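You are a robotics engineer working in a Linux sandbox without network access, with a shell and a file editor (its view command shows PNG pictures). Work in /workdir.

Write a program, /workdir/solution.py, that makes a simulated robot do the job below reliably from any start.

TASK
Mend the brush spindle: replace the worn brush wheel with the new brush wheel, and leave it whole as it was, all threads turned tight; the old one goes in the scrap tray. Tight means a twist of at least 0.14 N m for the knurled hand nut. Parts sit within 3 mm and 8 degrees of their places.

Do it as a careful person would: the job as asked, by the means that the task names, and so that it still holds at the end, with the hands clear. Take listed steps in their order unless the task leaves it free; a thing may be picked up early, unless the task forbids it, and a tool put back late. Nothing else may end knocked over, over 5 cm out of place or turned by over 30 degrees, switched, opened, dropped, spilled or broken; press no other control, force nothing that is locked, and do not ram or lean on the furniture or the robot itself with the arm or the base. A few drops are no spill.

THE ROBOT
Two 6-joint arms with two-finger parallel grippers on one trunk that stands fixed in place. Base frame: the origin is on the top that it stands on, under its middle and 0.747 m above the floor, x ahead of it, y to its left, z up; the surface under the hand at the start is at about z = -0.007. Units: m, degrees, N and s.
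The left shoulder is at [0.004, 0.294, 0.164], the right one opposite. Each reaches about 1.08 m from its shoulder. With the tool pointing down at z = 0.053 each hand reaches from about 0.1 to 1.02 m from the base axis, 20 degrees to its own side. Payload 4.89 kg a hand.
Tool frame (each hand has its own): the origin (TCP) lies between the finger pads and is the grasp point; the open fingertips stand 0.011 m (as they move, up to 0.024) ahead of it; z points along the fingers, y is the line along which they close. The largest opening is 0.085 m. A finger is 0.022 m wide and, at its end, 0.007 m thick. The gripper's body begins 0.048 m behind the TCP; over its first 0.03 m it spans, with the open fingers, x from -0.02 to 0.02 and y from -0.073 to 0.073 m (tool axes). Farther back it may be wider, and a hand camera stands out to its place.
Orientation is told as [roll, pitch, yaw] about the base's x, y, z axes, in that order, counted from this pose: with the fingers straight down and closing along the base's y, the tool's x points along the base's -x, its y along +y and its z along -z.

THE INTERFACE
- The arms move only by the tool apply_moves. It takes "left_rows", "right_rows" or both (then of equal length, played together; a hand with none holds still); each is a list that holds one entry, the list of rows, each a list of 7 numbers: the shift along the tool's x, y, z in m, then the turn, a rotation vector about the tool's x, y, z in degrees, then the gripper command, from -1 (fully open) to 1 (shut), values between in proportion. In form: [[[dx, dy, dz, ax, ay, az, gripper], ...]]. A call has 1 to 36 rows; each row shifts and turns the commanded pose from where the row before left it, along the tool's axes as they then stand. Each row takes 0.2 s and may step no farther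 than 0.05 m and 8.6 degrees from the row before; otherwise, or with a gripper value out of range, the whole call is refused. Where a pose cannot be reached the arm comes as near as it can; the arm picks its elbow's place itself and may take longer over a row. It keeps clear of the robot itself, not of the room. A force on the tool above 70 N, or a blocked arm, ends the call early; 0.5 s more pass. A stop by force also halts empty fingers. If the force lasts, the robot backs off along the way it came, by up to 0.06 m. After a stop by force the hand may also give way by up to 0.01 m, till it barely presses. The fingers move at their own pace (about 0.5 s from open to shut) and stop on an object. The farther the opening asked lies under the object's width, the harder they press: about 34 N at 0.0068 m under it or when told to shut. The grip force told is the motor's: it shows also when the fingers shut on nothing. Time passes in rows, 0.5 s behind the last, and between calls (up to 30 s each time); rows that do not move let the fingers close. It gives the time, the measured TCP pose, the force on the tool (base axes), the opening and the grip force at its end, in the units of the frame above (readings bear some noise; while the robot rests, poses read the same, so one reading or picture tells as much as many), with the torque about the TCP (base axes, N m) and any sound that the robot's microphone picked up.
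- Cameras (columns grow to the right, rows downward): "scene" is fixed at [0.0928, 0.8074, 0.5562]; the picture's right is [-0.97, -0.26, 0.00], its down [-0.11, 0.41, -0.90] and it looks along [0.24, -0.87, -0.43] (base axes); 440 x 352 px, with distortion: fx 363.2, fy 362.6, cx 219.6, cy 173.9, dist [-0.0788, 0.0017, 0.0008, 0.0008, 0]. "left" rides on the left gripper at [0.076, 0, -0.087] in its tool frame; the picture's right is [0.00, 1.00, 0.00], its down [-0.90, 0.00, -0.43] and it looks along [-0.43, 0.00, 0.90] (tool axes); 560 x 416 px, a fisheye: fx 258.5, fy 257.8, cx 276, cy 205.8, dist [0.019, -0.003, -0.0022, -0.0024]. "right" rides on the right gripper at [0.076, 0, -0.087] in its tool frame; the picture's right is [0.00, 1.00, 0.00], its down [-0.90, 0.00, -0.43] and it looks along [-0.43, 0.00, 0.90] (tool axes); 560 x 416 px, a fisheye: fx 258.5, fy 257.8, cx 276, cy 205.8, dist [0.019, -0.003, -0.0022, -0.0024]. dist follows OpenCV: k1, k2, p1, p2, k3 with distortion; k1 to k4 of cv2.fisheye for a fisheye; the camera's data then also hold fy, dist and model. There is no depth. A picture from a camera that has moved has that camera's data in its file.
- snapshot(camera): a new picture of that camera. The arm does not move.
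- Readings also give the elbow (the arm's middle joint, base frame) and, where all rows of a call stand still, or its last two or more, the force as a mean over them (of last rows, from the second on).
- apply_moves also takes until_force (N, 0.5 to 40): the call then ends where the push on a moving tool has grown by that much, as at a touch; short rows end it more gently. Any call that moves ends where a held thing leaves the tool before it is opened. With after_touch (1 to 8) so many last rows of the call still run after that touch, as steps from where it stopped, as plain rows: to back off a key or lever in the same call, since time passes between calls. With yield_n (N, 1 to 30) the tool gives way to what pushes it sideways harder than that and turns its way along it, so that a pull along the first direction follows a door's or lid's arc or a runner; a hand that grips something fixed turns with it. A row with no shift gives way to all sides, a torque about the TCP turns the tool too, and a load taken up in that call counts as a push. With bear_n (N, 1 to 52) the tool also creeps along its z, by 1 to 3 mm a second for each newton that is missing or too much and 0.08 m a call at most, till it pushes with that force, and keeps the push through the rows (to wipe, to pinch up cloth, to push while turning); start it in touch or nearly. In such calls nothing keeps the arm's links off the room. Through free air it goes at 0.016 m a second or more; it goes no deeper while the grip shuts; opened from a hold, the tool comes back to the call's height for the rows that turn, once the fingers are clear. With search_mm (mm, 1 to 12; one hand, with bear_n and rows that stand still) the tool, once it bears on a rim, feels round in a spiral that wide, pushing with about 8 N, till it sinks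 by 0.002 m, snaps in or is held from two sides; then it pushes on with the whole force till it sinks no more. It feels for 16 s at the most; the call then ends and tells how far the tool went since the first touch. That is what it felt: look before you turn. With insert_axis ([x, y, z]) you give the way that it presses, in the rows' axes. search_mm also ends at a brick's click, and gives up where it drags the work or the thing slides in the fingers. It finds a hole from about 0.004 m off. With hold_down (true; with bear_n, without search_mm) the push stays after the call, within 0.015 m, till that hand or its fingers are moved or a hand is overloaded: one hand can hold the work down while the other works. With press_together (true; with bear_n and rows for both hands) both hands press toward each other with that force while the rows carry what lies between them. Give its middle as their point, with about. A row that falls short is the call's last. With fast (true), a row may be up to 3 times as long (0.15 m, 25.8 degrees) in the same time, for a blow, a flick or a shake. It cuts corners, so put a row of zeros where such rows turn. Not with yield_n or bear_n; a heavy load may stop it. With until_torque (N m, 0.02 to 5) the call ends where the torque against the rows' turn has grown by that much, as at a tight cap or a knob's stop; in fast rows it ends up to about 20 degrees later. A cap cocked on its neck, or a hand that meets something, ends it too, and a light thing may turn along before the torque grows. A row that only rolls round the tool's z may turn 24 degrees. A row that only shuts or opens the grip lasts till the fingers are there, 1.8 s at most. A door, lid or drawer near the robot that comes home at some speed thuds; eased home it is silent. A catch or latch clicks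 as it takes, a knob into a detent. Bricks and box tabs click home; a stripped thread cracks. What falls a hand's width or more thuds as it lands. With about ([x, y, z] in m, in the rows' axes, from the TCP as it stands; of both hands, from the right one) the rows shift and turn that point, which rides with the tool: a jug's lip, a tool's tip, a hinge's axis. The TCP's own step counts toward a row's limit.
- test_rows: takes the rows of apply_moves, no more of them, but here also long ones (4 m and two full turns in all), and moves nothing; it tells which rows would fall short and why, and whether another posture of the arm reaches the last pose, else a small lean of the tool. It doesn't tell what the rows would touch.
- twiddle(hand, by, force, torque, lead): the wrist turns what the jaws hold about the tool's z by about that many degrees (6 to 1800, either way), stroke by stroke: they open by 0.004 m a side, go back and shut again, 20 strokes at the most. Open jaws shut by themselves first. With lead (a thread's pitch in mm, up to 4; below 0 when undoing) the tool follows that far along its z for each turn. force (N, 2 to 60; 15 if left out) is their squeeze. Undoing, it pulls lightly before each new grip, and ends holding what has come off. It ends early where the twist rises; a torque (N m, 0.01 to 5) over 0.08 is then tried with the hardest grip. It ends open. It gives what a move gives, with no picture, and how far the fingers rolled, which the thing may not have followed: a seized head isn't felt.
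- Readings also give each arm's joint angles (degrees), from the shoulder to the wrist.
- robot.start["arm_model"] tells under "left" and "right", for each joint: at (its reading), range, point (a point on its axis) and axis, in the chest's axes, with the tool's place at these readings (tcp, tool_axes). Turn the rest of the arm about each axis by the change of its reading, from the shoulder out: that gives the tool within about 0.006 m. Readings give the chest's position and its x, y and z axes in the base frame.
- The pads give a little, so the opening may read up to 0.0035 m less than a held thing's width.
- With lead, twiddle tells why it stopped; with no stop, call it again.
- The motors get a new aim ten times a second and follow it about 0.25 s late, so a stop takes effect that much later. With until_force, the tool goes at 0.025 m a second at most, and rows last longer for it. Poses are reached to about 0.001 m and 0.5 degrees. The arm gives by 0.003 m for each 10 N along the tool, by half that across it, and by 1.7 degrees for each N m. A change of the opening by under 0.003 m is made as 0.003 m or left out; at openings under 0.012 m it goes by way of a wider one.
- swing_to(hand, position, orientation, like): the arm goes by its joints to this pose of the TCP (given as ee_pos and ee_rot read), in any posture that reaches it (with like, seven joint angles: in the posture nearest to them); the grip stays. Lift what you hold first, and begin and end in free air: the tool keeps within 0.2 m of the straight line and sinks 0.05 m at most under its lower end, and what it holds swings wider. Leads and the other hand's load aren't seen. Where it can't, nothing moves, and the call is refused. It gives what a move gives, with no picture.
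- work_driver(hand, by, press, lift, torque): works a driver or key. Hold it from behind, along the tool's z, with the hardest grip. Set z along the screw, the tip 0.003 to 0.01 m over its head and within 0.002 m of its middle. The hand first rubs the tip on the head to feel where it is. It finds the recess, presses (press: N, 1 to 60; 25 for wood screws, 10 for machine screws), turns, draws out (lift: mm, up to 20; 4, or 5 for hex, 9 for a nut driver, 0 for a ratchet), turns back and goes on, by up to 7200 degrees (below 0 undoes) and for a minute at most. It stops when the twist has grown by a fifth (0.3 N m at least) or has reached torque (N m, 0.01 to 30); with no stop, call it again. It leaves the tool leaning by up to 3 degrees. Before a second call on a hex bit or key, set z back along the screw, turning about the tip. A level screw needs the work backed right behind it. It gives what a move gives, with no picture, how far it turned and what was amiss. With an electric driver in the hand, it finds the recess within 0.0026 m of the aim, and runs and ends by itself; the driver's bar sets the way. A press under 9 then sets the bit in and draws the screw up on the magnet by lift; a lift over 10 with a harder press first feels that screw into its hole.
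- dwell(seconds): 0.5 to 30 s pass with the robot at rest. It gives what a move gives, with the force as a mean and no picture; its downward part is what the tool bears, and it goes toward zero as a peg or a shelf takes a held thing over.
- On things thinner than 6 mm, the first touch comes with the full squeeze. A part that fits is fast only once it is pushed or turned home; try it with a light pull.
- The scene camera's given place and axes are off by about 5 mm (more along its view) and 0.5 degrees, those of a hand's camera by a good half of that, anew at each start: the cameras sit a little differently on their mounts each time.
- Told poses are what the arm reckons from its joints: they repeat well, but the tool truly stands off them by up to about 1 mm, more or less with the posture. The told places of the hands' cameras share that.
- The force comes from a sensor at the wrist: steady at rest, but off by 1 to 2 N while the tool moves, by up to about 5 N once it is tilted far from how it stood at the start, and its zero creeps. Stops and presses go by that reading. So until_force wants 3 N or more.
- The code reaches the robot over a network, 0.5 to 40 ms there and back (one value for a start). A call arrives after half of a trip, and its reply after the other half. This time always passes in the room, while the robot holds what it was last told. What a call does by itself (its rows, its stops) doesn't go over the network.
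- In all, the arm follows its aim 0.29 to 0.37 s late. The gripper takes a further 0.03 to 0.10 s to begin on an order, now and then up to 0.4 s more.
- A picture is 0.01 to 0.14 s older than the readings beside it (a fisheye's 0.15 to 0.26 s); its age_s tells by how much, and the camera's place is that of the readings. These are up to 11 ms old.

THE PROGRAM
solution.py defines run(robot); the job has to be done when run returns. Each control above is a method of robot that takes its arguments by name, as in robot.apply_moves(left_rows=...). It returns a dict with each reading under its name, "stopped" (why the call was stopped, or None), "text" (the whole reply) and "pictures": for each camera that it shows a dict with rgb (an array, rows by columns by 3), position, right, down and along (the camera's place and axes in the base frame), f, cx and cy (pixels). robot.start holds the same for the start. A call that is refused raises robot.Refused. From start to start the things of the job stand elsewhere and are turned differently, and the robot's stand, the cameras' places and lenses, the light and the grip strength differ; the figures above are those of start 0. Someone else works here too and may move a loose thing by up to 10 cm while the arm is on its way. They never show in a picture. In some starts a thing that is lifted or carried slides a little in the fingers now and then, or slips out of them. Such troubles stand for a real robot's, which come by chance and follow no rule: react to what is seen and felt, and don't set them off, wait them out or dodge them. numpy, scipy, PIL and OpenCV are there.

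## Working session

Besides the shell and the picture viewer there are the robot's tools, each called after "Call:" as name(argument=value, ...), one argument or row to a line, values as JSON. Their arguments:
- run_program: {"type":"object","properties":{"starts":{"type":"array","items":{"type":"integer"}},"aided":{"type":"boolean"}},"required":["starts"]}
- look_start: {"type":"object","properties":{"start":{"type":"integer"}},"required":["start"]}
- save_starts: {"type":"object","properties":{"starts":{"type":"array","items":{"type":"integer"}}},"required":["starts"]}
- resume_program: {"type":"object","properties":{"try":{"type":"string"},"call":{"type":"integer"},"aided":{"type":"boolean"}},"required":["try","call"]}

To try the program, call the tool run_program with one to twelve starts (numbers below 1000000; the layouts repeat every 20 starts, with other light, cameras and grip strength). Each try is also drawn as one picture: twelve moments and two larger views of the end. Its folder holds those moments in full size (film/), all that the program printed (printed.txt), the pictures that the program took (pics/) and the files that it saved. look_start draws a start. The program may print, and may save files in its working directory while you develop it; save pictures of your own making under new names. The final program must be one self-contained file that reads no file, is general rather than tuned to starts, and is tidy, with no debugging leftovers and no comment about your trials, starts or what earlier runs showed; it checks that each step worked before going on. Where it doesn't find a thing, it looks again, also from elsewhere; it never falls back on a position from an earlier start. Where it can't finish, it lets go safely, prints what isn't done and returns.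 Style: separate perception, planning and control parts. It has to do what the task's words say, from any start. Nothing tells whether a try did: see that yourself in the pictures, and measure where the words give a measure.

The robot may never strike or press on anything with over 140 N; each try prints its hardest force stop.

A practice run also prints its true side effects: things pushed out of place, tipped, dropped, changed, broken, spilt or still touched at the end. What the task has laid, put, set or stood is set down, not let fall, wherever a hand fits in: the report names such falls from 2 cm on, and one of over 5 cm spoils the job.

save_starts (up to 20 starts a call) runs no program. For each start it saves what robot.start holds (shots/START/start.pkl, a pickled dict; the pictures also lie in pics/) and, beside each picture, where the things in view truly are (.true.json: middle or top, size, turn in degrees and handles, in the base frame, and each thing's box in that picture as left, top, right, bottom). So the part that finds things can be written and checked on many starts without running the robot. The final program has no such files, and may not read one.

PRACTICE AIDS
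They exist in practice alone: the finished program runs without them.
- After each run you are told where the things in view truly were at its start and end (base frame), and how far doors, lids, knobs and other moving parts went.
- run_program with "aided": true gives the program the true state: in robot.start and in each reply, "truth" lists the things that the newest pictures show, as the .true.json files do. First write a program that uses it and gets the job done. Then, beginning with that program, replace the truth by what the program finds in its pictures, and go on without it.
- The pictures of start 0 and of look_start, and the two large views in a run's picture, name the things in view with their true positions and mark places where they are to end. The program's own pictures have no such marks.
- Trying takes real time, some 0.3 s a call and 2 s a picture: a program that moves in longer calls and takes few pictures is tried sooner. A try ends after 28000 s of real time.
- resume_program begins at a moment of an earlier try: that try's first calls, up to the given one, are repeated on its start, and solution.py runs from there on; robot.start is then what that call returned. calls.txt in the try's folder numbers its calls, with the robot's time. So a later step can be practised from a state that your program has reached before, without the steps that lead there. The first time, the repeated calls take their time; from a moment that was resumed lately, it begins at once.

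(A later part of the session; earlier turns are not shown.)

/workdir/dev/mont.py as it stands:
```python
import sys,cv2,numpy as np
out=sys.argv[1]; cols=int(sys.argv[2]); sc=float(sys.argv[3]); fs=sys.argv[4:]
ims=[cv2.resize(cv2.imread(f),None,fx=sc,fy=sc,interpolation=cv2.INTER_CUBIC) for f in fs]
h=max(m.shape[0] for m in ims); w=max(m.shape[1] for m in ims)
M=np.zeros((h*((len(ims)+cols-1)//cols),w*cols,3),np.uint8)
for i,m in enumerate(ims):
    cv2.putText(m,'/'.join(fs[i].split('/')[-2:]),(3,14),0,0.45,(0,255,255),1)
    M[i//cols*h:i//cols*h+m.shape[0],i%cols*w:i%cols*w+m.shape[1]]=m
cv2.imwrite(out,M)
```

```bash
cd /workdir; cut -c1-230 runs/005_start0/printed.txt; tail -2 runs/005_start0/calls.txt
```

```text
tw t 321.1 p [0.3514, -0.0225, 0.1831] r [-0.8, 0.2, -1.2] F [0.8, -0.9, 0.3] T [0.13, 0.1, -0.01] op 0.0344 gf 33.5 stop it has come off its thread and is still held {'fingers rolled': -360.0, 'strokes': 4}
     knurled hand nut [0.351, -0.023, 0.164] -114.0 0 [0.035, 0.035, 0.014]
force: [-0.1, -0.2, 0.0]
right_ft_torque: [0.04, -0.01, 0.0]
right_opening: 0.0851
right_gripper_force: 0.0
right_joint angles: [-9.9, -3.7, 0.0, 90.8, 87.0, 90.0, -9.9]
right_elbow: [0.034, -0.4079, 0.588]
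chest position: [0.0001, -0.0002, 0.1638]
chest axes: [[1.0, 0.0, 0.0], [0.0, 1.0, 0.0], [0.0, 0.0, 1.0]]
fingers rolled: -360.0
strokes: 4
stopped: it has come off its thread and is still held
 t 323.2 p [0.3508, -0.022, 0.2104] r [-0.1, -0.1, 0.3] F [0.3, -0.4, -0.4] T [0.05, 0.05, 0.01] op 0.0344 gf 33.5 stop None {}
     knurled hand nut [0.35, -0.022, 0.191] -112.0 0 [0.035, 0.035, 0.014]
set t 330.2 p [0.2506, 0.1804, 0.0191] r [-0.2, -0.1, 0.1] F [0.6, -0.4, 1.1] T [0.06, 0.04, 0.02] op 0.0344 gf 33.0 stop stopped in row 8 (left hand): the force on the tool changed by as much as was asked; the c {}
     knurled hand nut [0.25, 0.18, 0.0] -112.0 0 [0.035, 0.035, 0.014]
 t 337.9 p [0.3507, -0.0222, 0.152] r [0.3, -0.2, 0.1] F [0.4, -0.2, 0.6] T [0.03, 0.06, 0.01] op 0.0599 gf 0.1 stop None {}
flange t 339.7 p [0.3512, -0.0224, 0.1525] r [0.0, 0.1, 0.1] F [-0.7, -0.5, 3.6] T [0.02, 0.12, 0.02] op 0.0448 gf 34.0 stop None {}
 t 343.4 p [0.3509, -0.0222, 0.2089] r [0.1, 0.0, 0.1] F [0.6, -0.4, -1.1] T [0.05, 0.1, 0.01] op 0.0448 gf 33.4 stop None {}
     clamp flange [0.351, -0.022, 0.194] -117.0 0 [0.045, 0.045, 0.009]
set t 351.3 p [0.25, 0.2602, 0.0297] r [-0.1, 0.0, -0.4] F [0.0, -0.6, 0.0] T [0.09, 0.0, 0.02] op 0.0448 gf 33.4 stop None {}
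     clamp flange [0.251, 0.26, -0.003] -117.0 0 [0.045, 0.045, 0.009]
disc top t 361.6 p [0.3511, -0.0224, 0.1415] r [-0.2, 0.1, -0.4] F [0.4, -0.3, 1.5] T [0.06, 0.07, 0.01] op 0.0599 gf 0.4 stop stopped in row 15 (left hand): the force on the tool changed by as much as was asked; the  {}
buff t 364.3 p [0.351, -0.0223, 0.1462] r [0.4, -0.1, 0.1] F [0.6, -1.1, -0.3] T [0.14, 0.05, -0.01] op 0.0385 gf 33.7 stop None {}
 t 369.1 p [0.3507, -0.0222, 0.2246] r [-0.1, -0.2, 0.1] F [0.6, -0.4, -0.5] T [0.06, 0.09, -0.01] op 0.0385 gf 34.1 stop None {}
     buffing wheel [0.35, -0.022, 0.2] -117.0 0 [0.091, 0.091, 0.025]
set t 375.6 p [0.1689, 0.0496, 0.0305] r [0.0, 0.3, -0.2] F [-0.1, -0.6, 0.7] T [0.06, -0.05, 0.01] op 0.0385 gf 33.7 stop stopped in row 13 (left hand): the force on the tool changed by as much as was asked; the  {}
     buffing wheel [0.169, 0.05, 0.005] -118.0 0 [0.091, 0.091, 0.025]
     spindle stand [0.351, -0.022, 0.08] -117.0 0 [0.15, 0.12, 0.176]
     black brush wheel [0.351, -0.022, 0.049] -117.0 0 [0.091, 0.091, 0.025]
     new brush wheel [0.365, 0.243, 0.005] -32.0 0 [0.091, 0.091, 0.025]
     brass spacer [0.351, -0.022, 0.103] -117.0 0 [0.031, 0.031, 0.011]
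     buffing wheel [0.169, 0.05, 0.005] -118.0 0 [0.091, 0.091, 0.025]
     clamp flange [0.251, 0.26, -0.003] -117.0 0 [0.045, 0.045, 0.009]
     knurled hand nut [0.25, 0.18, 0.0] -112.0 0 [0.035, 0.035, 0.014]
     end cap [0.251, 0.12, 0.001] -115.0 0 [0.021, 0.021, 0.016]
     worn brush wheel [0.351, -0.022, 0.085] -117.0 0 [0.091, 0.091, 0.025]
     scrap tray inside None -108.0 None [0.132, 0.132]
     leaflet [0.559, -0.055, 0.125] -105.0 0 [0.42, 0.193, 0.265]
     scrap tray [0.218, -0.216, 0.004] -108.0 0 [0.14, 0.14, 0.022]
     bearing oil bottle cap [0.612, -0.609, 0.112] -100.0 0 [0.035, 0.035, 0.02]
     bearing oil bottle [0.612, -0.609, 0.056] -100.0 0 [0.048, 0.048, 0.126]
deep t 387.8 p [0.3507, -0.0223, 0.1197] r [-0.3, -0.2, 0.3] F [0.0, -0.1, 1.1] T [0.07, 0.03, 0.01] op 0.0503 gf 0.0 stop stopped in row 20 (left hand): the force on the tool changed by as much as was asked; the  {}
137 387.8 s snapshot
138 387.9 s snapshot
```

```bash
cd /workdir/runs/005_start0; sed -n 100,118p calls.txt; python3 -c "
import pickle
for n in ['f3','flangeheld','flangedown']:
    d=pickle.load(open(n+'.pkl','rb')); print(n,d['ee_pos'],d['position'],[t for t in d['truth'] if 'flange' in t['name']])
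"; python3 ../../dev/mont.py ../../v/b.png 3 1.15 up.png up2.png nutdown.png f1.png f3.png flangedown.png b1.png b4.png buffdown.png s0.png s1.png s2.png
```

```text
100 337.9 s snapshot
101 339.7 s apply_moves
102 343.4 s apply_moves
103 343.4 s snapshot
104 345.7 s apply_moves
105 347.4 s apply_moves
106 347.4 s snapshot
107 351.3 s apply_moves
108 352.4 s apply_moves
109 353.5 s apply_moves
110 353.5 s snapshot
111 355.2 s apply_moves
112 357.1 s apply_moves
113 357.1 s snapshot
114 358.0 s apply_moves
115 358.1 s snapshot
116 361.6 s apply_moves
117 361.6 s snapshot
118 362.6 s apply_moves
f3 [ 0.3509 -0.0222  0.2089] [ 0.2743 -0.0234  0.2947] [{'name': 'clamp flange', 'centre': [0.351, -0.022, 0.194], 'size': [0.045, 0.045, 0.009], 'yaw': -117.0, 'tilt': 0, 'foot_top_z': [0.19, 0.199]}]
flangeheld [0.2501 0.2605 0.0315] [0.1735 0.2605 0.1171] [{'name': 'clamp flange', 'centre': [0.251, 0.261, 0.017], 'size': [0.045, 0.045, 0.009], 'yaw': -118.0, 'tilt': 0, 'foot_top_z': [0.012, 0.021]}]
flangedown [0.2501 0.2601 0.0693] [0.1735 0.2595 0.1552] [{'name': 'clamp flange', 'centre': [0.251, 0.26, -0.003], 'size': [0.045, 0.045, 0.009], 'yaw': -117.0, 'tilt': 0, 'foot_top_z': [-0.007, 0.002]}]
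```

View /workdir/v/b.png

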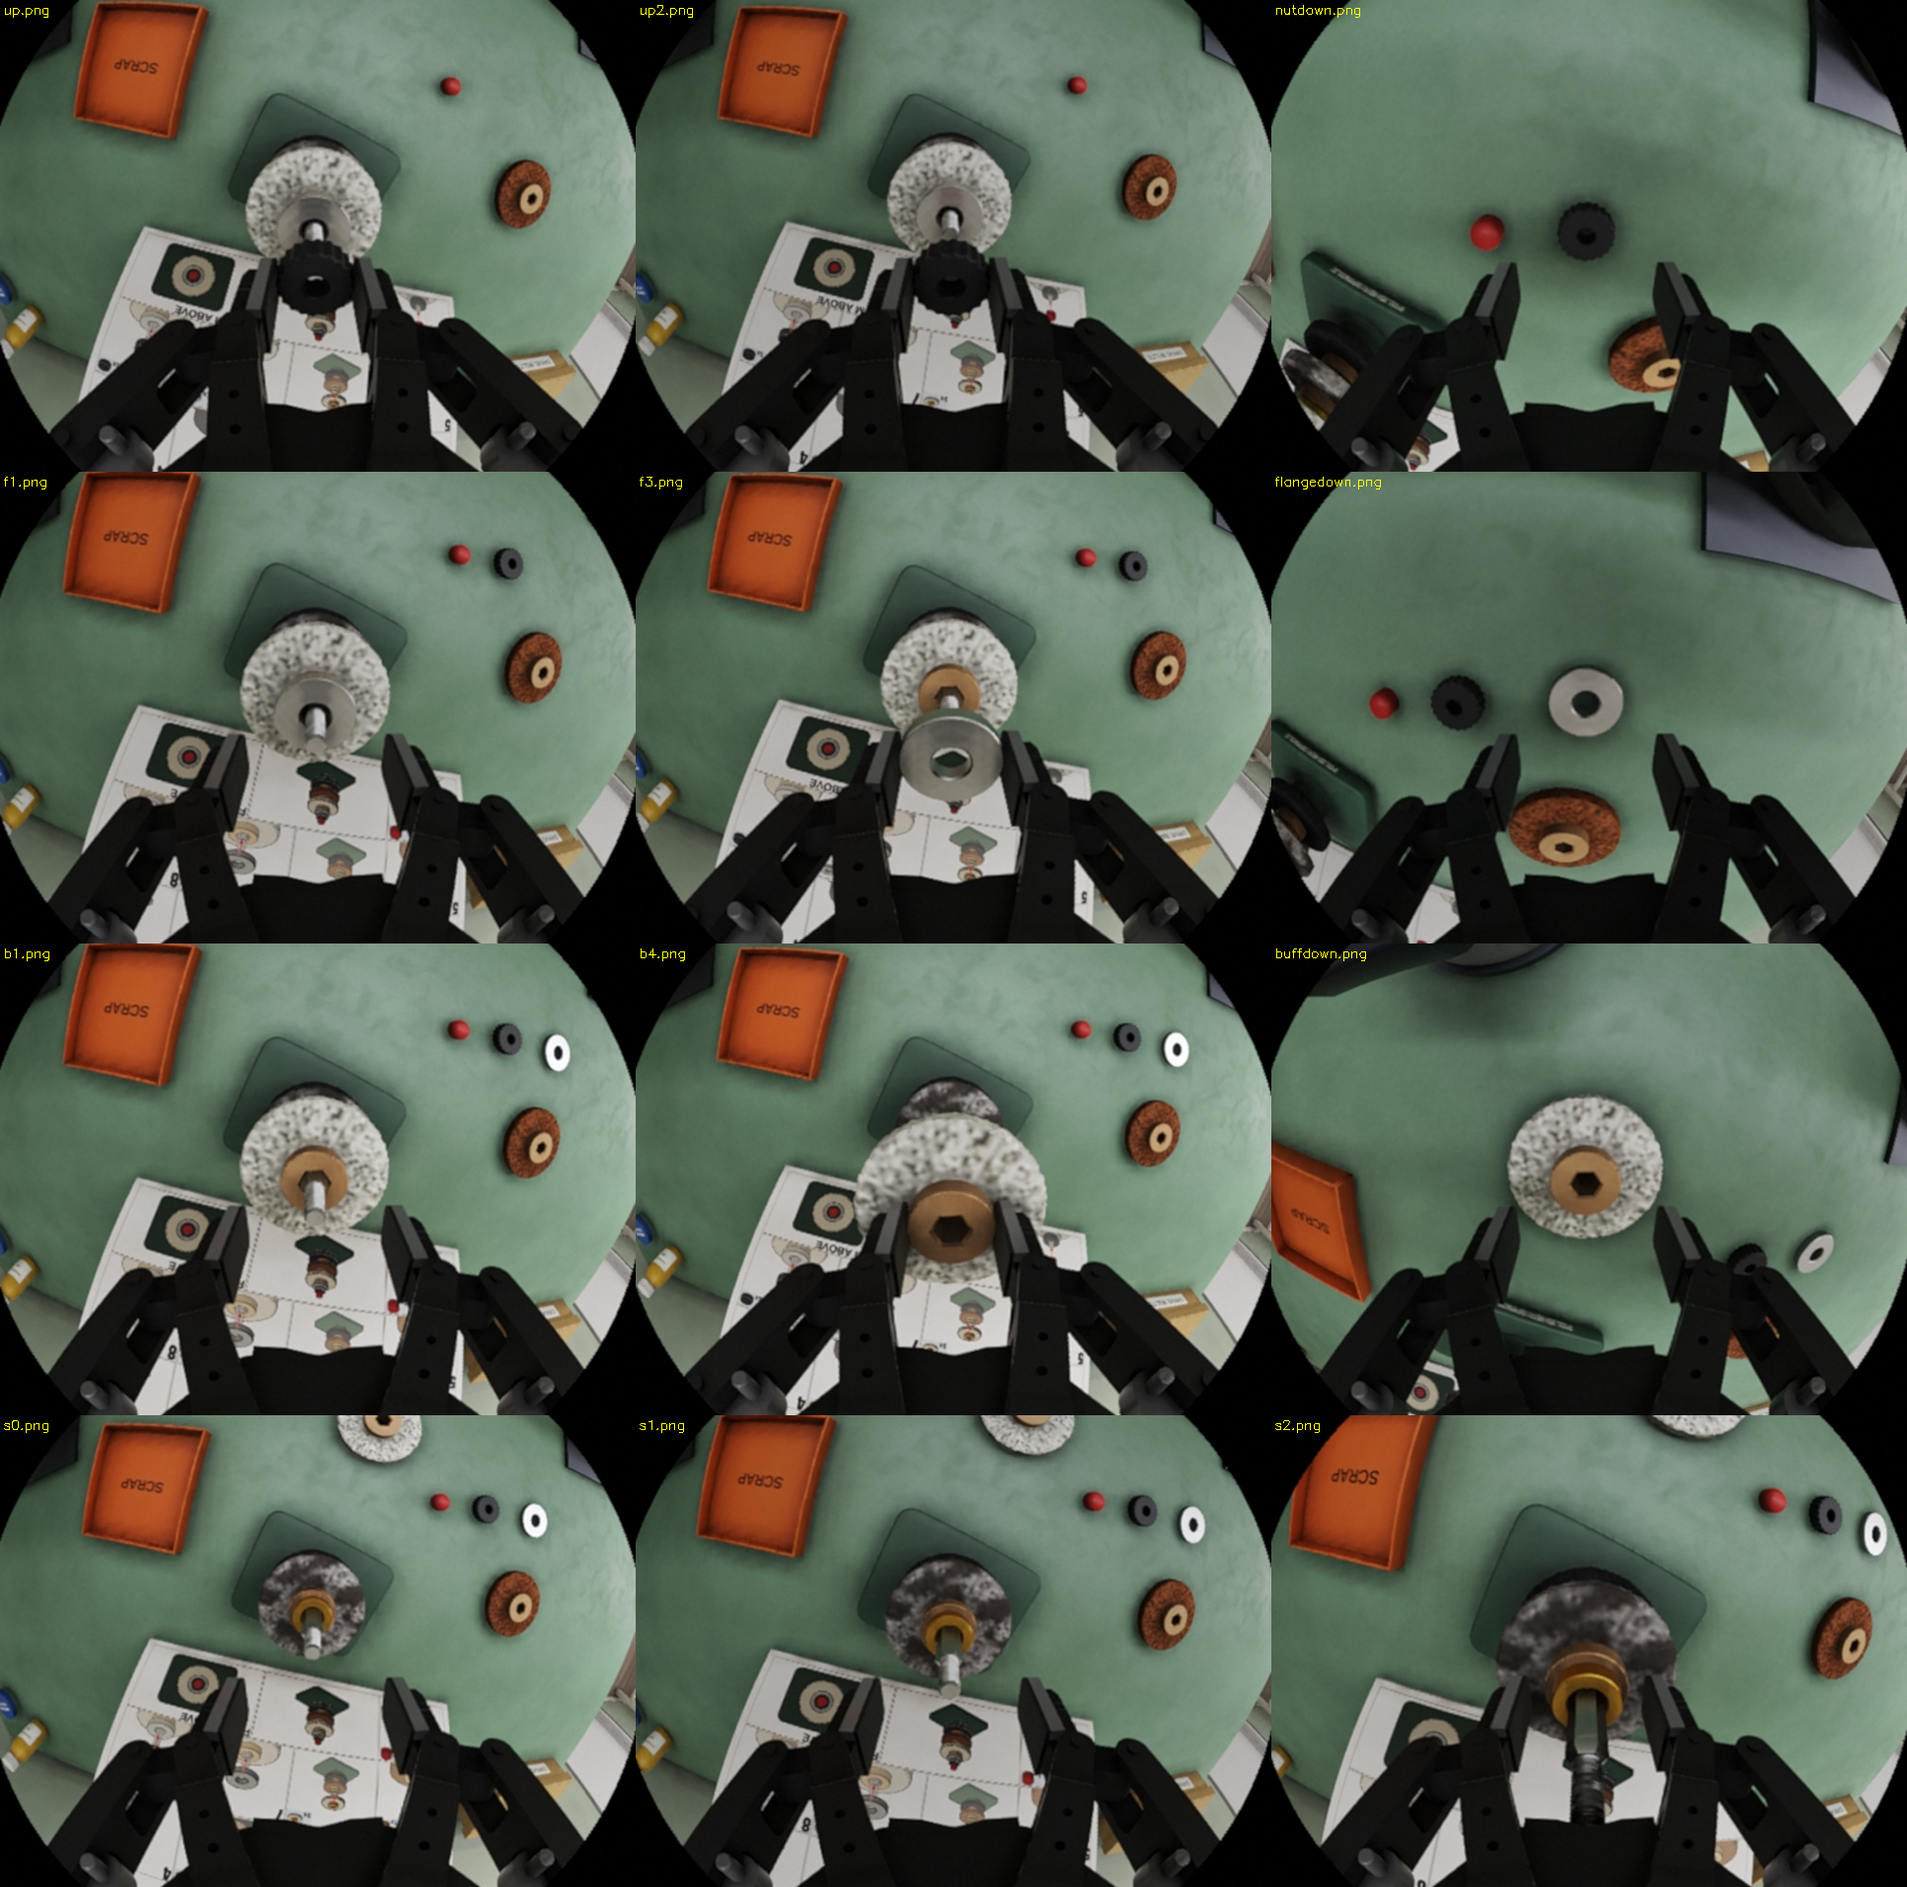

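```bash
cd /workdir; cat > dev/lib2.py <<'EOF'
import numpy as np, pickle, cv2, time
from scipy.spatial.transform import Rotation as Rot
DOWN=np.diag([-1.,1.,-1.])
def rmat(rpy): return Rot.from_euler('xyz',rpy,degrees=True).as_matrix()@DOWN
def gcmd(w): return float(np.clip(1-2*w/0.085,-1,1))
def truth(r): return {x['name']:x for x in r['truth']}
T0=time.time()
class Arm:
    def __init__(s,robot,side):
        s.r=robot; s.side=side; s.last=robot.start; s.g=gcmd(robot.start[side+'_opening']); s.n=0; s.watch=None
        if robot.start[side+'_gripper_force']>5: s.g=1.
        s.sync()
    def sync(s): s.cp=s.p; s.cR=s.R
    @property
    def p(s): return np.array(s.last[s.side+'_ee_pos'])
    @property
    def rpy(s): return np.array(s.last[s.side+'_ee_rot'])
    @property
    def R(s): return rmat(s.rpy)
    @property
    def F(s): return np.array(s.last.get(s.side+'_mean force',s.last[s.side+'_wrist_force']))
    @property
    def op(s): return s.last[s.side+'_opening']
    def show(s,tag=''):
        L=s.last;k=s.side
        w=''
        if s.watch and 'truth' in L and s.watch in truth(L):
            t=truth(L)[s.watch]; w=f"| rel {np.round((np.array(t['centre'])-s.p)*1000,1)} y{t['yaw']} t{t['tilt']}"
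        print(f"{tag:9s} t{L['time']} p",np.round(s.p*1000,1),'r',L[k+'_ee_rot'],'e',np.round((s.p-s.cp)*1000,1),'F',np.round(s.F,1),'Tz',L[k+'_ft_torque'][2],'op',L[k+'_opening'],L[k+'_gripper_force'],(L['stopped'] or '')[:70],{a:b for a,b in L.items() if not a.startswith(('left','right','chest','stopped')) and a not in('text','pictures','truth','time','arm_model')} or '',w)
    def rows(s,rows,tag='',**kw):
        for i in range(0,len(rows),36):
            part=[list(map(float,x)) for x in rows[i:i+36]]
            s.last=s.r.apply_moves(**{s.side+'_rows':[part]},**kw)
            path=[(s.cp,s.cR)]
            for x in part:
                p,R=path[-1]
                for f in np.linspace(0,1,41)[1:]: path.append((p+R@np.array(x[:3])*f,R@Rot.from_rotvec(np.array(x[3:6])*f,degrees=True).as_matrix()))
            if s.last['stopped']:
                s.cp,s.cR=min(path,key=lambda q:np.sum((q[0]-s.p)**2)+0.001*np.sum((q[1]-s.R)**2)); break
            s.cp,s.cR=path[-1]
        if tag: s.show(tag)
        return s.last
    def plan(s,p0,R0,p,R1,step,ang):
        rv=Rot.from_matrix(R0.T@R1).as_rotvec()
        n=max(1,int(np.ceil(max(np.linalg.norm(p-p0)/step,np.degrees(np.linalg.norm(rv))/ang))))
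        return [[*((R0@Rot.from_rotvec(rv*i/n).as_matrix()).T@(p-p0)/n),*np.degrees(rv/n),s.g] for i in range(n)]
    def go(s,*pts,step=0.04,ang=8.4,hold=0,**kw):
        rows=[];p0,R0=s.cp,s.cR
        for p,rpy in pts:
            p=np.array(p,float);R1=R0 if rpy is None else rmat(rpy)
            rows+=s.plan(p0,R0,p,R1,step,ang); p0,R0=p,R1
        return s.rows(rows+[[0]*6+[s.g]]*hold,**kw)
    def z(s,z,**kw): return s.go(([s.cp[0],s.cp[1],z],None),**kw)
    def roll(s,a,dz=0,per=24,**kw):
        n=int(np.ceil(abs(a)/per)); return s.rows([[0,0,dz/n,0,0,a/n,s.g]]*n,**kw)
    def grip(s,w,n=1,**kw):
        s.g=gcmd(w); return s.rows([[0]*6+[s.g]]*n,**kw)
    def snap(s,name,cam=None):
        cam=cam or s.side
        r=s.r.snapshot(camera=cam); pic=dict(r['pictures'][cam])
        pic['ee_pos']=s.p; pic['ee_rot']=s.rpy; pic['truth']=r.get('truth'); pic['opening']=s.op
        pickle.dump(pic,open(name+'.pkl','wb')); cv2.imwrite(name+'.png',pic['rgb'][...,::-1]); return pic
EOF
cat > dev/e5.py <<'EOF'
def run(robot):
    T=truth(robot.start)
    L=Arm(robot,'left'); Rr=Arm(robot,'right')
    Rr.go(([0.36,-0.45,0.45],[0,0,0]),tag='park')
    S=np.array(T['spindle stand']['centre'][:2]); z0=T['spindle stand']['foot_top_z'][0]-0.0004
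    V=[0,0,0]
    for tgt in ([0.25,0.26,0.01],[0.222,0.479,0.03]):
        r=robot.test_rows(left_rows=[[[*map(float,L.cR.T@(np.array(tgt)-L.cp)),0,0,0,-1]]]); print({k:v for k,v in r.items() if k!='truth'})
    L.grip(0.045)
    L.go(([*S,z0+0.23],V),tag='over')
    r=robot.snapshot(camera='left'); print(r.keys(), r['text'])
    for yaw in (90,0):
        L.go(([*S,z0+0.23],[0,0,yaw]),([*S,z0+0.1915],None),tag='cap')
        L.grip(0,3,tag='grip')
        ax=L.R[:2,1]
        for k in range(3):
            S=S+ax*(ax@L.F[:2])*0.00015
            L.go(([*S,z0+0.1915],None),hold=3,tag='centre')
        if yaw: L.grip(0.045,3,tag='open')
    print(S,time.time()-T0)
    L.watch='end cap'
    L.z(z0+0.215,step=0.003,tag='pull')
    def park(xy,z,w,name):
        L.go(([*S,z0+0.23],None),([*xy,z0+0.23],None),([*xy,z0+z+0.008],None),tag='carry')
        L.z(z0+z-0.005,step=0.002,until_force=4,tag='set'); L.grip(w,tag='open'); L.z(z0+0.23)
    P={'cap':(0.25,0.12),'nut':(0.25,0.19),'flange':(0.33,0.14),'buff':(0.18,0.02),'spacer':(0.41,0.13)}
    park(P['cap'],0.024,0.05,'cap')
    L.watch='knurled hand nut'
    L.go(([*S,z0+0.23],None),([*S,z0+0.1755],None),tag='nut')
    print(L.last['left_joint angles'],L.last.get("left joints allow a turn about the tool's z of"))
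    q=L.last['left_joint angles'][-1]
    L.roll(q+165,tag='wind'); print(L.last['left_joint angles'])
    for k in range(9):
        L.grip(0,tag='grip')
        if k==0:
            for j in range(4): L.roll(-0.5,tag='break')
            L.roll(-328,dz=-0.0015*330/360,tag='undo')
        else: L.roll(-330,dz=-0.0015*330/360,tag='undo')
        if k>=4:
            z=L.cp[2]
            L.z(z+0.004,step=0.001,until_force=5,tag='try')
            if not L.last['stopped']: break
            L.z(z)
        L.grip(0.046); L.roll(330,tag='back')
    print(time.time()-T0)
    L.z(z0+0.22,step=0.004,until_force=8,tag='lift')
    L.roll(L.last['left_joint angles'][-1]-q,tag='unwind'); L.go((L.cp,V))
    park(P['nut'],0.025,0.06,'nut')
    L.watch='clamp flange'
    L.go(([*S,z0+0.23],None),([*S,z0+0.163],None),tag='flange'); L.grip(0,tag='grip'); L.z(z0+0.21,step=0.005,until_force=8,tag='lift')
    park(P['flange'],0.0225,0.06,'flange')
    L.watch='buffing wheel'
    L.go(([S[0]+0.076,S[1],z0+0.23],None),([S[0]+0.076,S[1],z0+0.19],None),hold=1); L.snap('top_buff')
    L.go(([S[0]+0.076,S[1],z0+0.21],None),([*S,z0+0.21],None),([*S,z0+0.154],None),tag='buff'); L.grip(0,tag='grip'); L.z(z0+0.225,step=0.005,until_force=8,tag='lift')
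    park(P['buff'],0.0385,0.055,'buff')
    L.watch='brass spacer'
    L.go(([*S,z0+0.23],None),([*S,z0+0.14],None),tag='spacer'); L.snap('sp'); L.z(z0+0.1305,step=0.005,until_force=5,tag='down'); L.grip(0,tag='grip'); L.z(z0+0.21,step=0.005,until_force=8,tag='lift'); L.snap('spheld')
    park(P['spacer'],0.026,0.055,'spacer')
    L.go(([S[0]+0.076,S[1],z0+0.23],None),([S[0]+0.076,S[1],z0+0.17],None),hold=1); L.snap('top_worn')
    L.z(z0+0.23)
    L.go(([S[0]-0.06,S[1],z0+0.23],[0,-45,0]),([S[0]-0.02,S[1],z0+0.16],None),hold=1,tag='side'); L.snap('side')
    L.go(([S[0]-0.02,S[1],z0+0.23],None),([*S,z0+0.23],V),tag='end')
    print(S,time.time()-T0)
EOF
cat dev/lib2.py dev/e5.py > solution.py
```

```text
(no output)
```

Call:
run_program(
  starts=[0],
  aided=true,
)

```text
start 0: the program ran to its end; ended at 184 s after 98 calls; force stops 0; side effects: none; picture: runs/006_start0/film.png
truly, at the start (base frame, m): spindle stand middle [0.351, -0.022, 0.08], turned -117.0 degrees; black brush wheel middle [0.351, -0.022, 0.049], turned -117.0 degrees; new brush wheel middle [0.365, 0.243, 0.005], turned -32.0 degrees; buffing wheel middle [0.351, -0.022, 0.121], turned -117.0 degrees; clamp flange middle [0.351, -0.022, 0.138], turned -117.0 degrees; knurled hand nut middle [0.351, -0.022, 0.15], turned -117.0 degrees; end cap middle [0.351, -0.022, 0.168], turned -117.0 degrees; worn brush wheel middle [0.351, -0.022, 0.085], turned -117.0 degrees; scrap tray inside top [0.218, -0.216, -0.003], turned -108.0 degrees; bearing oil bottle cap middle [0.612, -0.609, 0.112], turned -100.0 degrees; leaflet middle [0.559, -0.055, 0.125], turned -105.0 degrees; bearing oil bottle middle [0.612, -0.609, 0.056], turned -100.0 degrees
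truly, at the end (base frame, m): spindle stand middle [0.351, -0.022, 0.08], turned -117.0 degrees; black brush wheel middle [0.351, -0.022, 0.049], turned -117.0 degrees; new brush wheel middle [0.365, 0.243, 0.005], turned -32.0 degrees; brass spacer middle [0.409, 0.13, -0.002], turned -117.0 degrees; buffing wheel middle [0.179, 0.02, 0.005], turned -117.0 degrees; clamp flange middle [0.329, 0.14, -0.003], turned -117.0 degrees; knurled hand nut middle [0.25, 0.19, 0.0], turned -92.0 degrees; end cap middle [0.249, 0.12, 0.001], turned -113.0 degrees; worn brush wheel middle [0.351, -0.022, 0.085], turned -117.0 degrees; scrap tray inside top [0.218, -0.216, -0.003], turned -108.0 degrees; leaflet middle [0.559, -0.055, 0.125], turned -105.0 degrees; scrap tray middle [0.218, -0.216, 0.004], turned -108.0 degrees; bearing oil bottle cap middle [0.612, -0.609, 0.112], turned -100.0 degrees
 r [-0.1, 0.0, -0.1] e [-0.4  0.7 -0.2] F [ 0.  -1.1  0.4] Tz 0.0 op 0.0599 0.0   | rel [  0.    0.4 -25.4] y-117.0 t0
grip      t147.3 p [351.  -22.4 146.7] r [-0.1, -0.1, -0.1] e [-0.4  0.7  0.1] F [-0.1 -0.8  1.9] Tz 0.0 op 0.0385 33.6   | rel [  0.    0.4 -25.7] y-117.0 t0
lift      t151.0 p [351.  -22.8 216.8] r [-0.1, -0.1, -0.1] e [-0.4  0.3 -0.8] F [ 0.2 -0.2 -0.7] Tz -0.02 op 0.0385 33.9   | rel [  0.   -0.2 -25.8] y-117.0 t0
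carry     t153.9 p [179.4  20.4  38.7] r [-0.1, -0.1, -0.1] e [-0.6  0.4 -0.4] F [-0.4 -1.   0.2] Tz -0.01 op 0.0385 33.8   | rel [ -0.4   0.6 -25.7] y-117.0 t0
set       t155.7 p [179.6  20.5  30.9] r [-0.1, -0.1, -0.1] e [-0.4  0.5  0. ] F [ 0.4 -0.4  0.6] Tz 0.01 op 0.0385 34.3 stopped in row 6 (left hand): the force on the tool changed by as much  | rel [ -0.6  -0.5 -25.9] y-117.0 t0
open      t156.8 p [179.6  20.6  30.9] r [-0.1, -0.1, -0.1] e [-0.4  0.6  0. ] F [ 0.3 -0.4  0.6] Tz 0.0 op 0.0555 0.1   | rel [ -0.6  -0.6 -25.9] y-117.0 t0
spacer    t160.8 p [350.7 -22.4 132.2] r [-0.1, 0.0, -0.1] e [-0.7  0.7 -0.4] F [-0.3 -0.2  0.6] Tz -0.01 op 0.0555 0.1   
down      t161.9 p [351.  -22.6 122.7] r [-0.1, -0.1, -0.1] e [-0.4  0.5 -0.4] F [ 0.  -0.7  0.5] Tz 0.01 op 0.0555 0.1   | rel [  0.    0.6 -19.7] y-117.0 t0
grip      t163.9 p [351.  -22.7 123. ] r [-0.1, -0.1, -0.1] e [-0.4  0.4 -0.1] F [-0.1 -0.4  0.6] Tz 0.01 op 0.0303 33.4   | rel [  0.   -0.3 -20. ] y-117.0 t0
lift      t167.8 p [351.  -22.5 202.9] r [-0.1, -0.1, -0.1] e [-0.4  0.6  0.3] F [ 0.1 -0.8 -0.5] Tz -0.02 op 0.0303 33.9   | rel [  0.    0.5 -19.9] y-117.0 t0
carry     t170.7 p [409.1 130.7  26.6] r [0.0, 0.1, -0.1] e [-0.9  0.7 -0. ] F [-0.3 -1.1 -0.3] Tz 0.01 op 0.0303 33.8   | rel [ -0.1   0.3 -19.6] y-117.0 t0
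set       t172.6 p [409.2 130.4  18.2] r [0.0, 0.1, -0.1] e [-0.8  0.4  0. ] F [ 0.1 -1.   0.4] Tz 0.02 op 0.0303 33.2 stopped in row 7 (left hand): the force on the tool changed by as much  | rel [ -0.2  -0.4 -20.2] y-117.0 t0
open      t173.7 p [409.2 130.4  18.2] r [0.0, 0.1, -0.1] e [-0.8  0.4  0. ] F [ 0.  -0.9  0.2] Tz 0.02 op 0.0551 0.0   | rel [ -0.2  -0.4 -20.2] y-117.0 t0
side      t181.5 p [331.2 -22.8 152.8] r [0.0, -44.8, -0.2] e [-0.2  0.3  0.2] F [-0.3 -2.4  1.6] Tz 0.28 op 0.0551 0.1   | rel [  77.8  152.8 -154.8] y-117.0 t0
end       t183.8 p [350.5 -22.6 222.7] r [0.0, 0.0, -0.1] e [-0.9  0.5  0.1] F [-0.1 -0.7  0.5] Tz 0.01 op 0.0551 0.1   | rel [  58.5  152.6 -224.7] y-117.0 t0
[ 0.35141182 -0.02310993] 284.4838299751282
```

```bash
cd /workdir; cut -c1-420 runs/006_start0/printed.txt | sed 's/  */ /g; s/stopped in row/ST/; s/(left hand): the force on the tool changed by.*as m[a-z]*//' | head -62; tail -1 runs/006_start0/calls.txt
```

```text
park t1.9 p [ 359.9 -449.2 449.7] r [0.1, -0.1, 0.0] e [-0.1 0.8 -0.3] F [0.4 0.7 0.1] Tz -0.03 op 0.0851 0.1 
{'stopped': None, 'text': "left hand would fall short: row 1 (row 1: the arm would meet the robot's body; short by 0.012 m and 0.0 degrees; no clear posture reaches the last pose from here; it does with the tool turned by [-11.0, 11.0, 0.0] degrees about the base axes)", 'left hand would fall short': "row 1 (row 1: the arm would meet the robot's body; short by 0.012 m and 0.0 degrees; no clear posture reaches the las
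{'stopped': None, 'text': "left hand would fall short: row 1 (row 1: the arm would meet the robot's body; short by 0.086 m and 0.0 degrees; no clear posture reaches the last pose from here; it does with the tool turned by [-11.0, 11.0, 0.0] degrees about the base axes)", 'left hand would fall short': "row 1 (row 1: the arm would meet the robot's body; short by 0.086 m and 0.0 degrees; no clear posture reaches the las
over t5.3 p [350.4 -22.1 222.6] r [0.1, 0.0, 0.1] e [-0.6 -0.1 0. ] F [ 0. -0.1 0.4] Tz -0.01 op 0.0451 0.0 
dict_keys(['stopped', 'text', 'taken', 'truth', 'pictures']) taken
cap t8.5 p [350.4 -21.3 184.1] r [0.2, 0.0, 89.9] e [-0.6 0.7 0. ] F [-0.5 -0.8 0.7] Tz 0.01 op 0.0451 0.2 
grip t10.0 p [350.8 -21.3 184.3] r [-0.1, 0.1, 89.8] e [-0.2 0.7 0.2] F [ 0.9 -0.4 1. ] Tz -0.02 op 0.0196 34.1 
centre t11.4 p [350.8 -21.3 184.4] r [-0.1, 0.1, 89.8] e [-0.3 0.7 0.3] F [ 1.7 -0.6 1. ] Tz -0.03 op 0.0196 34.4 
centre t12.9 p [350.8 -21.4 184.4] r [-0.1, 0.0, 89.8] e [-0.6 0.6 0.3] F [ 0.1 -0.6 0.6] Tz -0.01 op 0.0196 33.4 
centre t14.4 p [350.8 -21.4 184.4] r [-0.1, -0.1, 89.8] e [-0.6 0.6 0.3] F [-0.4 -0.9 0.6] Tz -0.03 op 0.0196 34.2 
open t15.9 p [350.8 -21.4 184.3] r [0.0, -0.1, 89.8] e [-0.6 0.6 0.2] F [-0.3 -0.5 0.4] Tz 0.01 op 0.0448 0.1 
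cap t19.0 p [350.9 -21.5 184.3] r [0.0, 0.1, 0.0] e [-0.5 0.5 0.2] F [ 0.3 -0.5 0.6] Tz 0.0 op 0.0444 0.1 
grip t20.7 p [351.1 -22.4 184.6] r [-0.1, 0.1, 0.0] e [-0.3 -0.4 0.5] F [ 0.2 -3. 1.1] Tz -0.01 op 0.0196 34.0 
centre t22.2 p [351.1 -22.4 184.6] r [-0.1, 0.1, 0.0] e [-0.3 0.1 0.5] F [ 0.2 -3.6 1.2] Tz -0.02 op 0.0196 33.3 
centre t23.7 p [351.1 -22.4 184.7] r [0.0, 0.1, 0.0] e [-0.3 0.6 0.6] F [-0.1 -0.7 3.3] Tz -0.01 op 0.0196 33.8 
centre t25.2 p [351.1 -22.4 184.6] r [0.0, 0.1, 0.0] e [-0.3 0.7 0.5] F [-0.1 -0.6 3.4] Tz -0.01 op 0.0196 33.6 
[ 0.35141182 -0.02310993] 50.85283160209656
pull t27.5 p [351.1 -22.7 207.3] r [-0.1, 0.1, 0.0] e [-0.3 0.4 -0.3] F [-0.2 -0.2 -0.1] Tz -0.01 op 0.0196 33.8 {'heard': 'pop'} | rel [ -0.1 0.7 -16.3] y-113.0 t0
carry t30.4 p [249.8 120.4 24.8] r [-0.1, 0.0, 0.0] e [-0.2 0.4 0.2] F [ 0.1 -0.5 0.4] Tz 0.04 op 0.0196 34.0 | rel [ 0.2 -0.4 -16.8] y-113.0 t0
set t32.1 p [249.4 120.2 17. ] r [-0.1, 0.1, 0.0] e [-0.6 0.2 0. ] F [ 0.1 -0.1 1.2] Tz 0.02 op 0.0196 33.6 ST 6  | rel [ -0.4 -0.2 -16. ] y-113.0 t0
open t33.2 p [249.4 120.2 16.9] r [-0.1, 0.1, 0.0] e [-0.6 0.2 -0.1] F [0. 0. 0.7] Tz 0.02 op 0.0496 0.0 | rel [ -0.4 -0.2 -15.9] y-113.0 t0
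nut t37.2 p [351.3 -23.4 168.9] r [-0.1, 0.1, 0.0] e [-0.1 -0.3 0.8] F [-0.3 -0.7 -0.2] Tz 0.0 op 0.0496 0.1 | rel [ -0.3 1.4 -18.9] y-117.0 t0
[42.0, 8.3, 0.0, 107.9, 116.2, 89.9, 42.0] [210.0, -130.0]
wind t39.7 p [351.2 -22.9 168.1] r [-0.1, -0.1, 153.0] e [-0.2 0.2 -0. ] F [ 0.2 -0.3 0.3] Tz -0.01 op 0.0496 0.0 | rel [ -0.2 0.9 -18.1] y-117.0 t0
[42.1, 8.5, 0.0, 107.9, 116.2, 90.1, -164.9]
grip t41.5 p [351.3 -22.7 168.2] r [-0.1, -0.1, 153.0] e [-0.1 0.4 0.1] F [ 0.2 -0.1 0.4] Tz 0.01 op 0.0344 33.3 | rel [ -0.3 0.7 -18.2] y-117.0 t0
break t42.4 p [351.3 -22.7 168.2] r [-0.1, -0.1, 153.1] e [-0.1 0.4 0.1] F [0.2 0. 0.5] Tz -0.23 op 0.0344 33.8 | rel [ -0.3 0.7 -18.2] y-117.0 t0
break t43.3 p [351.3 -22.7 168.2] r [-0.1, -0.1, 153.6] e [-0.1 0.4 0.1] F [0.3 0. 0.2] Tz -0.24 op 0.0344 33.7 | rel [ -0.3 0.7 -18.2] y-117.0 t0
break t44.2 p [351.3 -22.7 168.2] r [-0.1, -0.1, 154.2] e [-0.1 0.4 0.1] F [ 0.3 -0.4 0.3] Tz -0.25 op 0.0344 33.7 | rel [ -0.3 0.7 -18.2] y-116.0 t0
break t45.0 p [351.3 -22.7 168.2] r [-0.1, -0.1, 154.2] e [-0.1 0.4 0.1] F [ 0.5 -0.3 0.4] Tz -0.22 op 0.0344 34.0 | rel [ -0.3 0.7 -18.2] y-116.0 t0
undo t48.5 p [351. -22.8 169.4] r [-0.1, 0.0, 123.0] e [-0.4 0.3 -0.1] F [0.5 0. 1.2] Tz -0.04 op 0.0344 33.3 | rel [ 0. 0.8 -17.4] y-147.0 t0
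back t53.1 p [350.7 -22.9 169.9] r [-0.1, -0.1, 153.1] e [-0.7 0.2 0.4] F [-0.4 -0.6 -0.2] Tz 0.01 op 0.0462 0.0 | rel [ 0.3 0.9 -17.9] y-147.0 t0
grip t54.9 p [351.2 -22.6 170.2] r [-0.2, -0.1, 153.1] e [-0.2 0.5 0.7] F [ 0.1 -0.3 -0. ] Tz 0.01 op 0.0344 33.8 | rel [ -0.2 0.6 -18.2] y-147.0 t0
undo t58.4 p [350.9 -22.6 171.6] r [-0.1, -0.1, 122.8] e [-0.5 0.5 0.7] F [ 0.1 -0.7 1.3] Tz -0.03 op 0.0344 33.8 | rel [ 0.1 0.6 -18.6] y-178.0 t0
back t63.0 p [350.6 -22.8 171.3] r [0.0, -0.1, 153.0] e [-0.8 0.3 0.4] F [ 0. 0.1 -0.3] Tz -0.02 op 0.0462 0.1 | rel [ 0.4 0.8 -18.3] y-178.0 t0
grip t64.8 p [350.9 -22.5 171.5] r [-0.1, -0.1, 153.0] e [-0.5 0.6 0.6] F [0.1 0.2 0.2] Tz -0.01 op 0.0344 33.6 | rel [ 0.1 0.5 -18.5] y-178.0 t0
undo t68.2 p [350.8 -22.6 172.9] r [-0.1, 0.0, 122.9] e [-0.6 0.5 0.7] F [ 0.1 -0.5 0.2] Tz -0.04 op 0.0344 32.8 | rel [ 0.2 0.6 -18.9] y152.0 t0
back t72.8 p [350.6 -22.7 172.5] r [0.1, -0.1, 153.0] e [-0.8 0.4 0.3] F [ 0.1 -0.1 0. ] Tz 0.0 op 0.0462 0.1 | rel [ 0.4 0.7 -18.5] y152.0 t0
grip t74.6 p [350.8 -22.5 172.6] r [0.1, -0.1, 153.0] e [-0.6 0.6 0.4] F [0.2 0.2 0.1] Tz 0.01 op 0.0344 33.5 | rel [ 0.2 0.5 -18.6] y152.0 t0
undo t78.1 p [350.8 -22.5 174.1] r [0.2, -0.1, 122.9] e [-0.6 0.6 0.5] F [-0.1 -0.5 0.2] Tz -0.04 op 0.0344 33.6 | rel [ 0.2 0.5 -18.1] y122.0 t0
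back t83.1 p [350.6 -22.6 173.8] r [0.0, -0.2, 153.1] e [-0.8 0.5 0.2] F [ 0.2 -0.4 -0.2] Tz 0.0 op 0.0462 0.0 | rel [ 0.4 0.6 -17.8] y122.0 t0
grip t84.8 p [350.6 -22.5 173.9] r [-0.1, -0.2, 153.1] e [-0.8 0.6 0.3] F [ 0.2 -0.4 0.2] Tz -0.01 op 0.0344 33.5 | rel [ 0.4 0.5 -17.9] y122.0 t0
undo t88.3 p [350.8 -22.3 175.4] r [0.0, -0.1, 122.9] e [-0.6 0.8 0.4] F [-0.3 -0.4 0.4] Tz -0.03 op 0.0344 33.6 | rel [ 0.2 0.3 -18.4] y91.0 t0
try t89.7 p [350.8 -22.3 175.4] r [-0.1, -0.1, 122.9] e [-0.6 0.8 0. ] F [-0.3 -0.4 -0.5] Tz 0.0 op 0.0344 33.8 ST 4  | rel [ 0.2 0.3 -18.4] y92.0 t0
back t95.5 p [350.9 -22.8 174.9] r [0.1, -0.1, 153.0] e [-0.5 0.3 -0.1] F [-0.3 -0.1 0. ] Tz 0.0 op 0.0462 0.1 | rel [ 0.1 0.8 -17.9] y92.0 t0
grip t97.3 p [351.2 -22.5 175.1] r [0.1, -0.1, 153.0] e [-0.2 0.6 0.1] F [ 0.2 -0. 0.2] Tz 0.01 op 0.0344 33.6 | rel [ -0.2 0.5 -18.1] y91.0 t0
undo t100.8 p [350.9 -22.7 176.2] r [0.0, 0.0, 122.9] e [-0.5 0.4 -0.2] F [ 0.5 -0.1 0.8] Tz -0.04 op 0.0344 33.8 | rel [ 0.1 0.7 -17.2] y61.0 t0
try t102.2 p [350.9 -22.7 176.2] r [0.0, 0.0, 122.9] e [-0.5 0.4 -0.2] F [-0.2 -0.1 -0.1] Tz -0.01 op 0.0344 33.3 ST 4  | rel [ 0.1 0.7 -17.2] y61.0 t0
back t107.6 p [350.8 -23. 176. ] r [-0.1, -0.2, 153.2] e [-0.6 0.1 -0.4] F [-0.5 -0.6 0.2] Tz 0.01 op 0.0462 0.1 | rel [ 0.2 1. -17. ] y61.0 t0
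grip t108.7 p [350.8 -22.6 176. ] r [0.0, -0.1, 153.2] e [-0.6 0.5 -0.4] F [-0.1 -0.1 0.8] Tz -0.01 op 0.0344 33.8 | rel [ 0.2 0.6 -17. ] y61.0 t0
undo t112.2 p [350.9 -22.5 177.3] r [0.1, -0.1, 122.9] e [-0.5 0.6 -0.4] F [ 0.3 -0.6 0.1] Tz 0.02 op 0.0344 33.4 | rel [ 0.1 0.5 -17.3] y31.0 t0
try t113.9 p [351. -22.7 181.7] r [0.1, -0.1, 122.9] e [-0.4 0.4 -0. ] F [-0.1 -0.9 0. ] Tz -0.01 op 0.0344 33.4 | rel [ 0. -0.3 -17.7] y31.0 t0
232.2702832221985
lift t116.2 p [350.6 -22.5 212.4] r [0.1, -0.1, 122.9] e [-0.8 0.6 -0.2] F [-0.2 -0.3 -0.3] Tz -0.02 op 0.0344 33.6 | rel [ 0.4 0.5 -17.4] y31.0 t0
unwind t118.1 p [351.6 -22.3 213.1] r [-0.1, 0.0, 0.4] e [0.2 0.8 0.5] F [ 0.4 -0.2 0. ] Tz 0.0 op 0.0344 33.9 | rel [ 0.4 0.3 -18.1] y-92.0 t0
carry t122.1 p [248.6 190. 25.9] r [-0.1, 0.0, -0.1] e [-1.4 -0. 0.3] F [ 0.1 -1. 0.4] Tz 0.0 op 0.0344 33.5 | rel [ 0.4 0. -17.9] y-92.0 t0
set t124.0 p [249.7 190. 17.2] r [-0.1, -0.1, -0.1] e [-0.3 -0. 0. ] F [ 0.4 -0.6 0.7] Tz 0.02 op 0.0344 33.8 ST 7  | rel [ 0.3 0. -17.2] y-92.0 t0
open t125.1 p [249.6 190. 17.2] r [-0.1, -0.1, -0.1] e [-0.4 -0. 0. ] F [ 0.2 -0.4 0.4] Tz 0.02 op 0.0603 0.0 | rel [ 0.4 0. -17.2] y-92.0 t0
flange t129.3 p [351.3 -23. 155.6] r [0.0, 0.0, -0.1] e [-0.1 0.1 -0. ] F [-0.4 -0.5 1. ] Tz 0.01 op 0.0603 0.2 | rel [ -0.3 1. -17.6] y-117.0 t0
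grip t131.1 p [351.2 -22.9 155.8] r [-0.1, 0.0, -0.1] e [-0.2 0.2 0.2] F [-0.6 -0.7 0.8] Tz 0.01 op 0.0448 34.1 | rel [ -0.2 -0.1 -17.8] y-117.0 t0
lift t133.8 p [350.5 -22.9 202.8] r [-0.1, 0.0, -0.1] e [-0.9 0.2 0.2] F [ 0.1 -0.3 -1.1] Tz -0.02 op 0.0448 33.5 | rel [ 0.5 -0.1 -17.8] y-117.0 t0
carry t136.7 p [329. 140.5 23.3] r [-0.1, -0.1, -0.1] e [-1. 0.5 0.2] F [-0.1 -0.8 -0.2] Tz 0.01 op 0.0448 33.6 | rel [ 0. 0.5 -18.3] y-117.0 t0
98 183.8 s apply_moves
```

```bash
cd /workdir/runs/006_start0; python3 -c "
import cv2,numpy as np
def c(n,x,y,r): 
    m=cv2.imread(n+'.png'); m=cv2.copyMakeBorder(m,200,200,200,200,0); return cv2.resize(m[200+y-r:200+y+r,200+x-r:200+x+r],(640,640),interpolation=cv2.INTER_CUBIC)
cv2.imwrite('/workdir/v/b.png',np.vstack([np.hstack([c('top_buff',277,88,60),c('top_worn',277,88,60)]),np.hstack([c('side',277,215,140)[::-1],c('spheld',277,240,70)])]))
"
```

```text
(no output)
```

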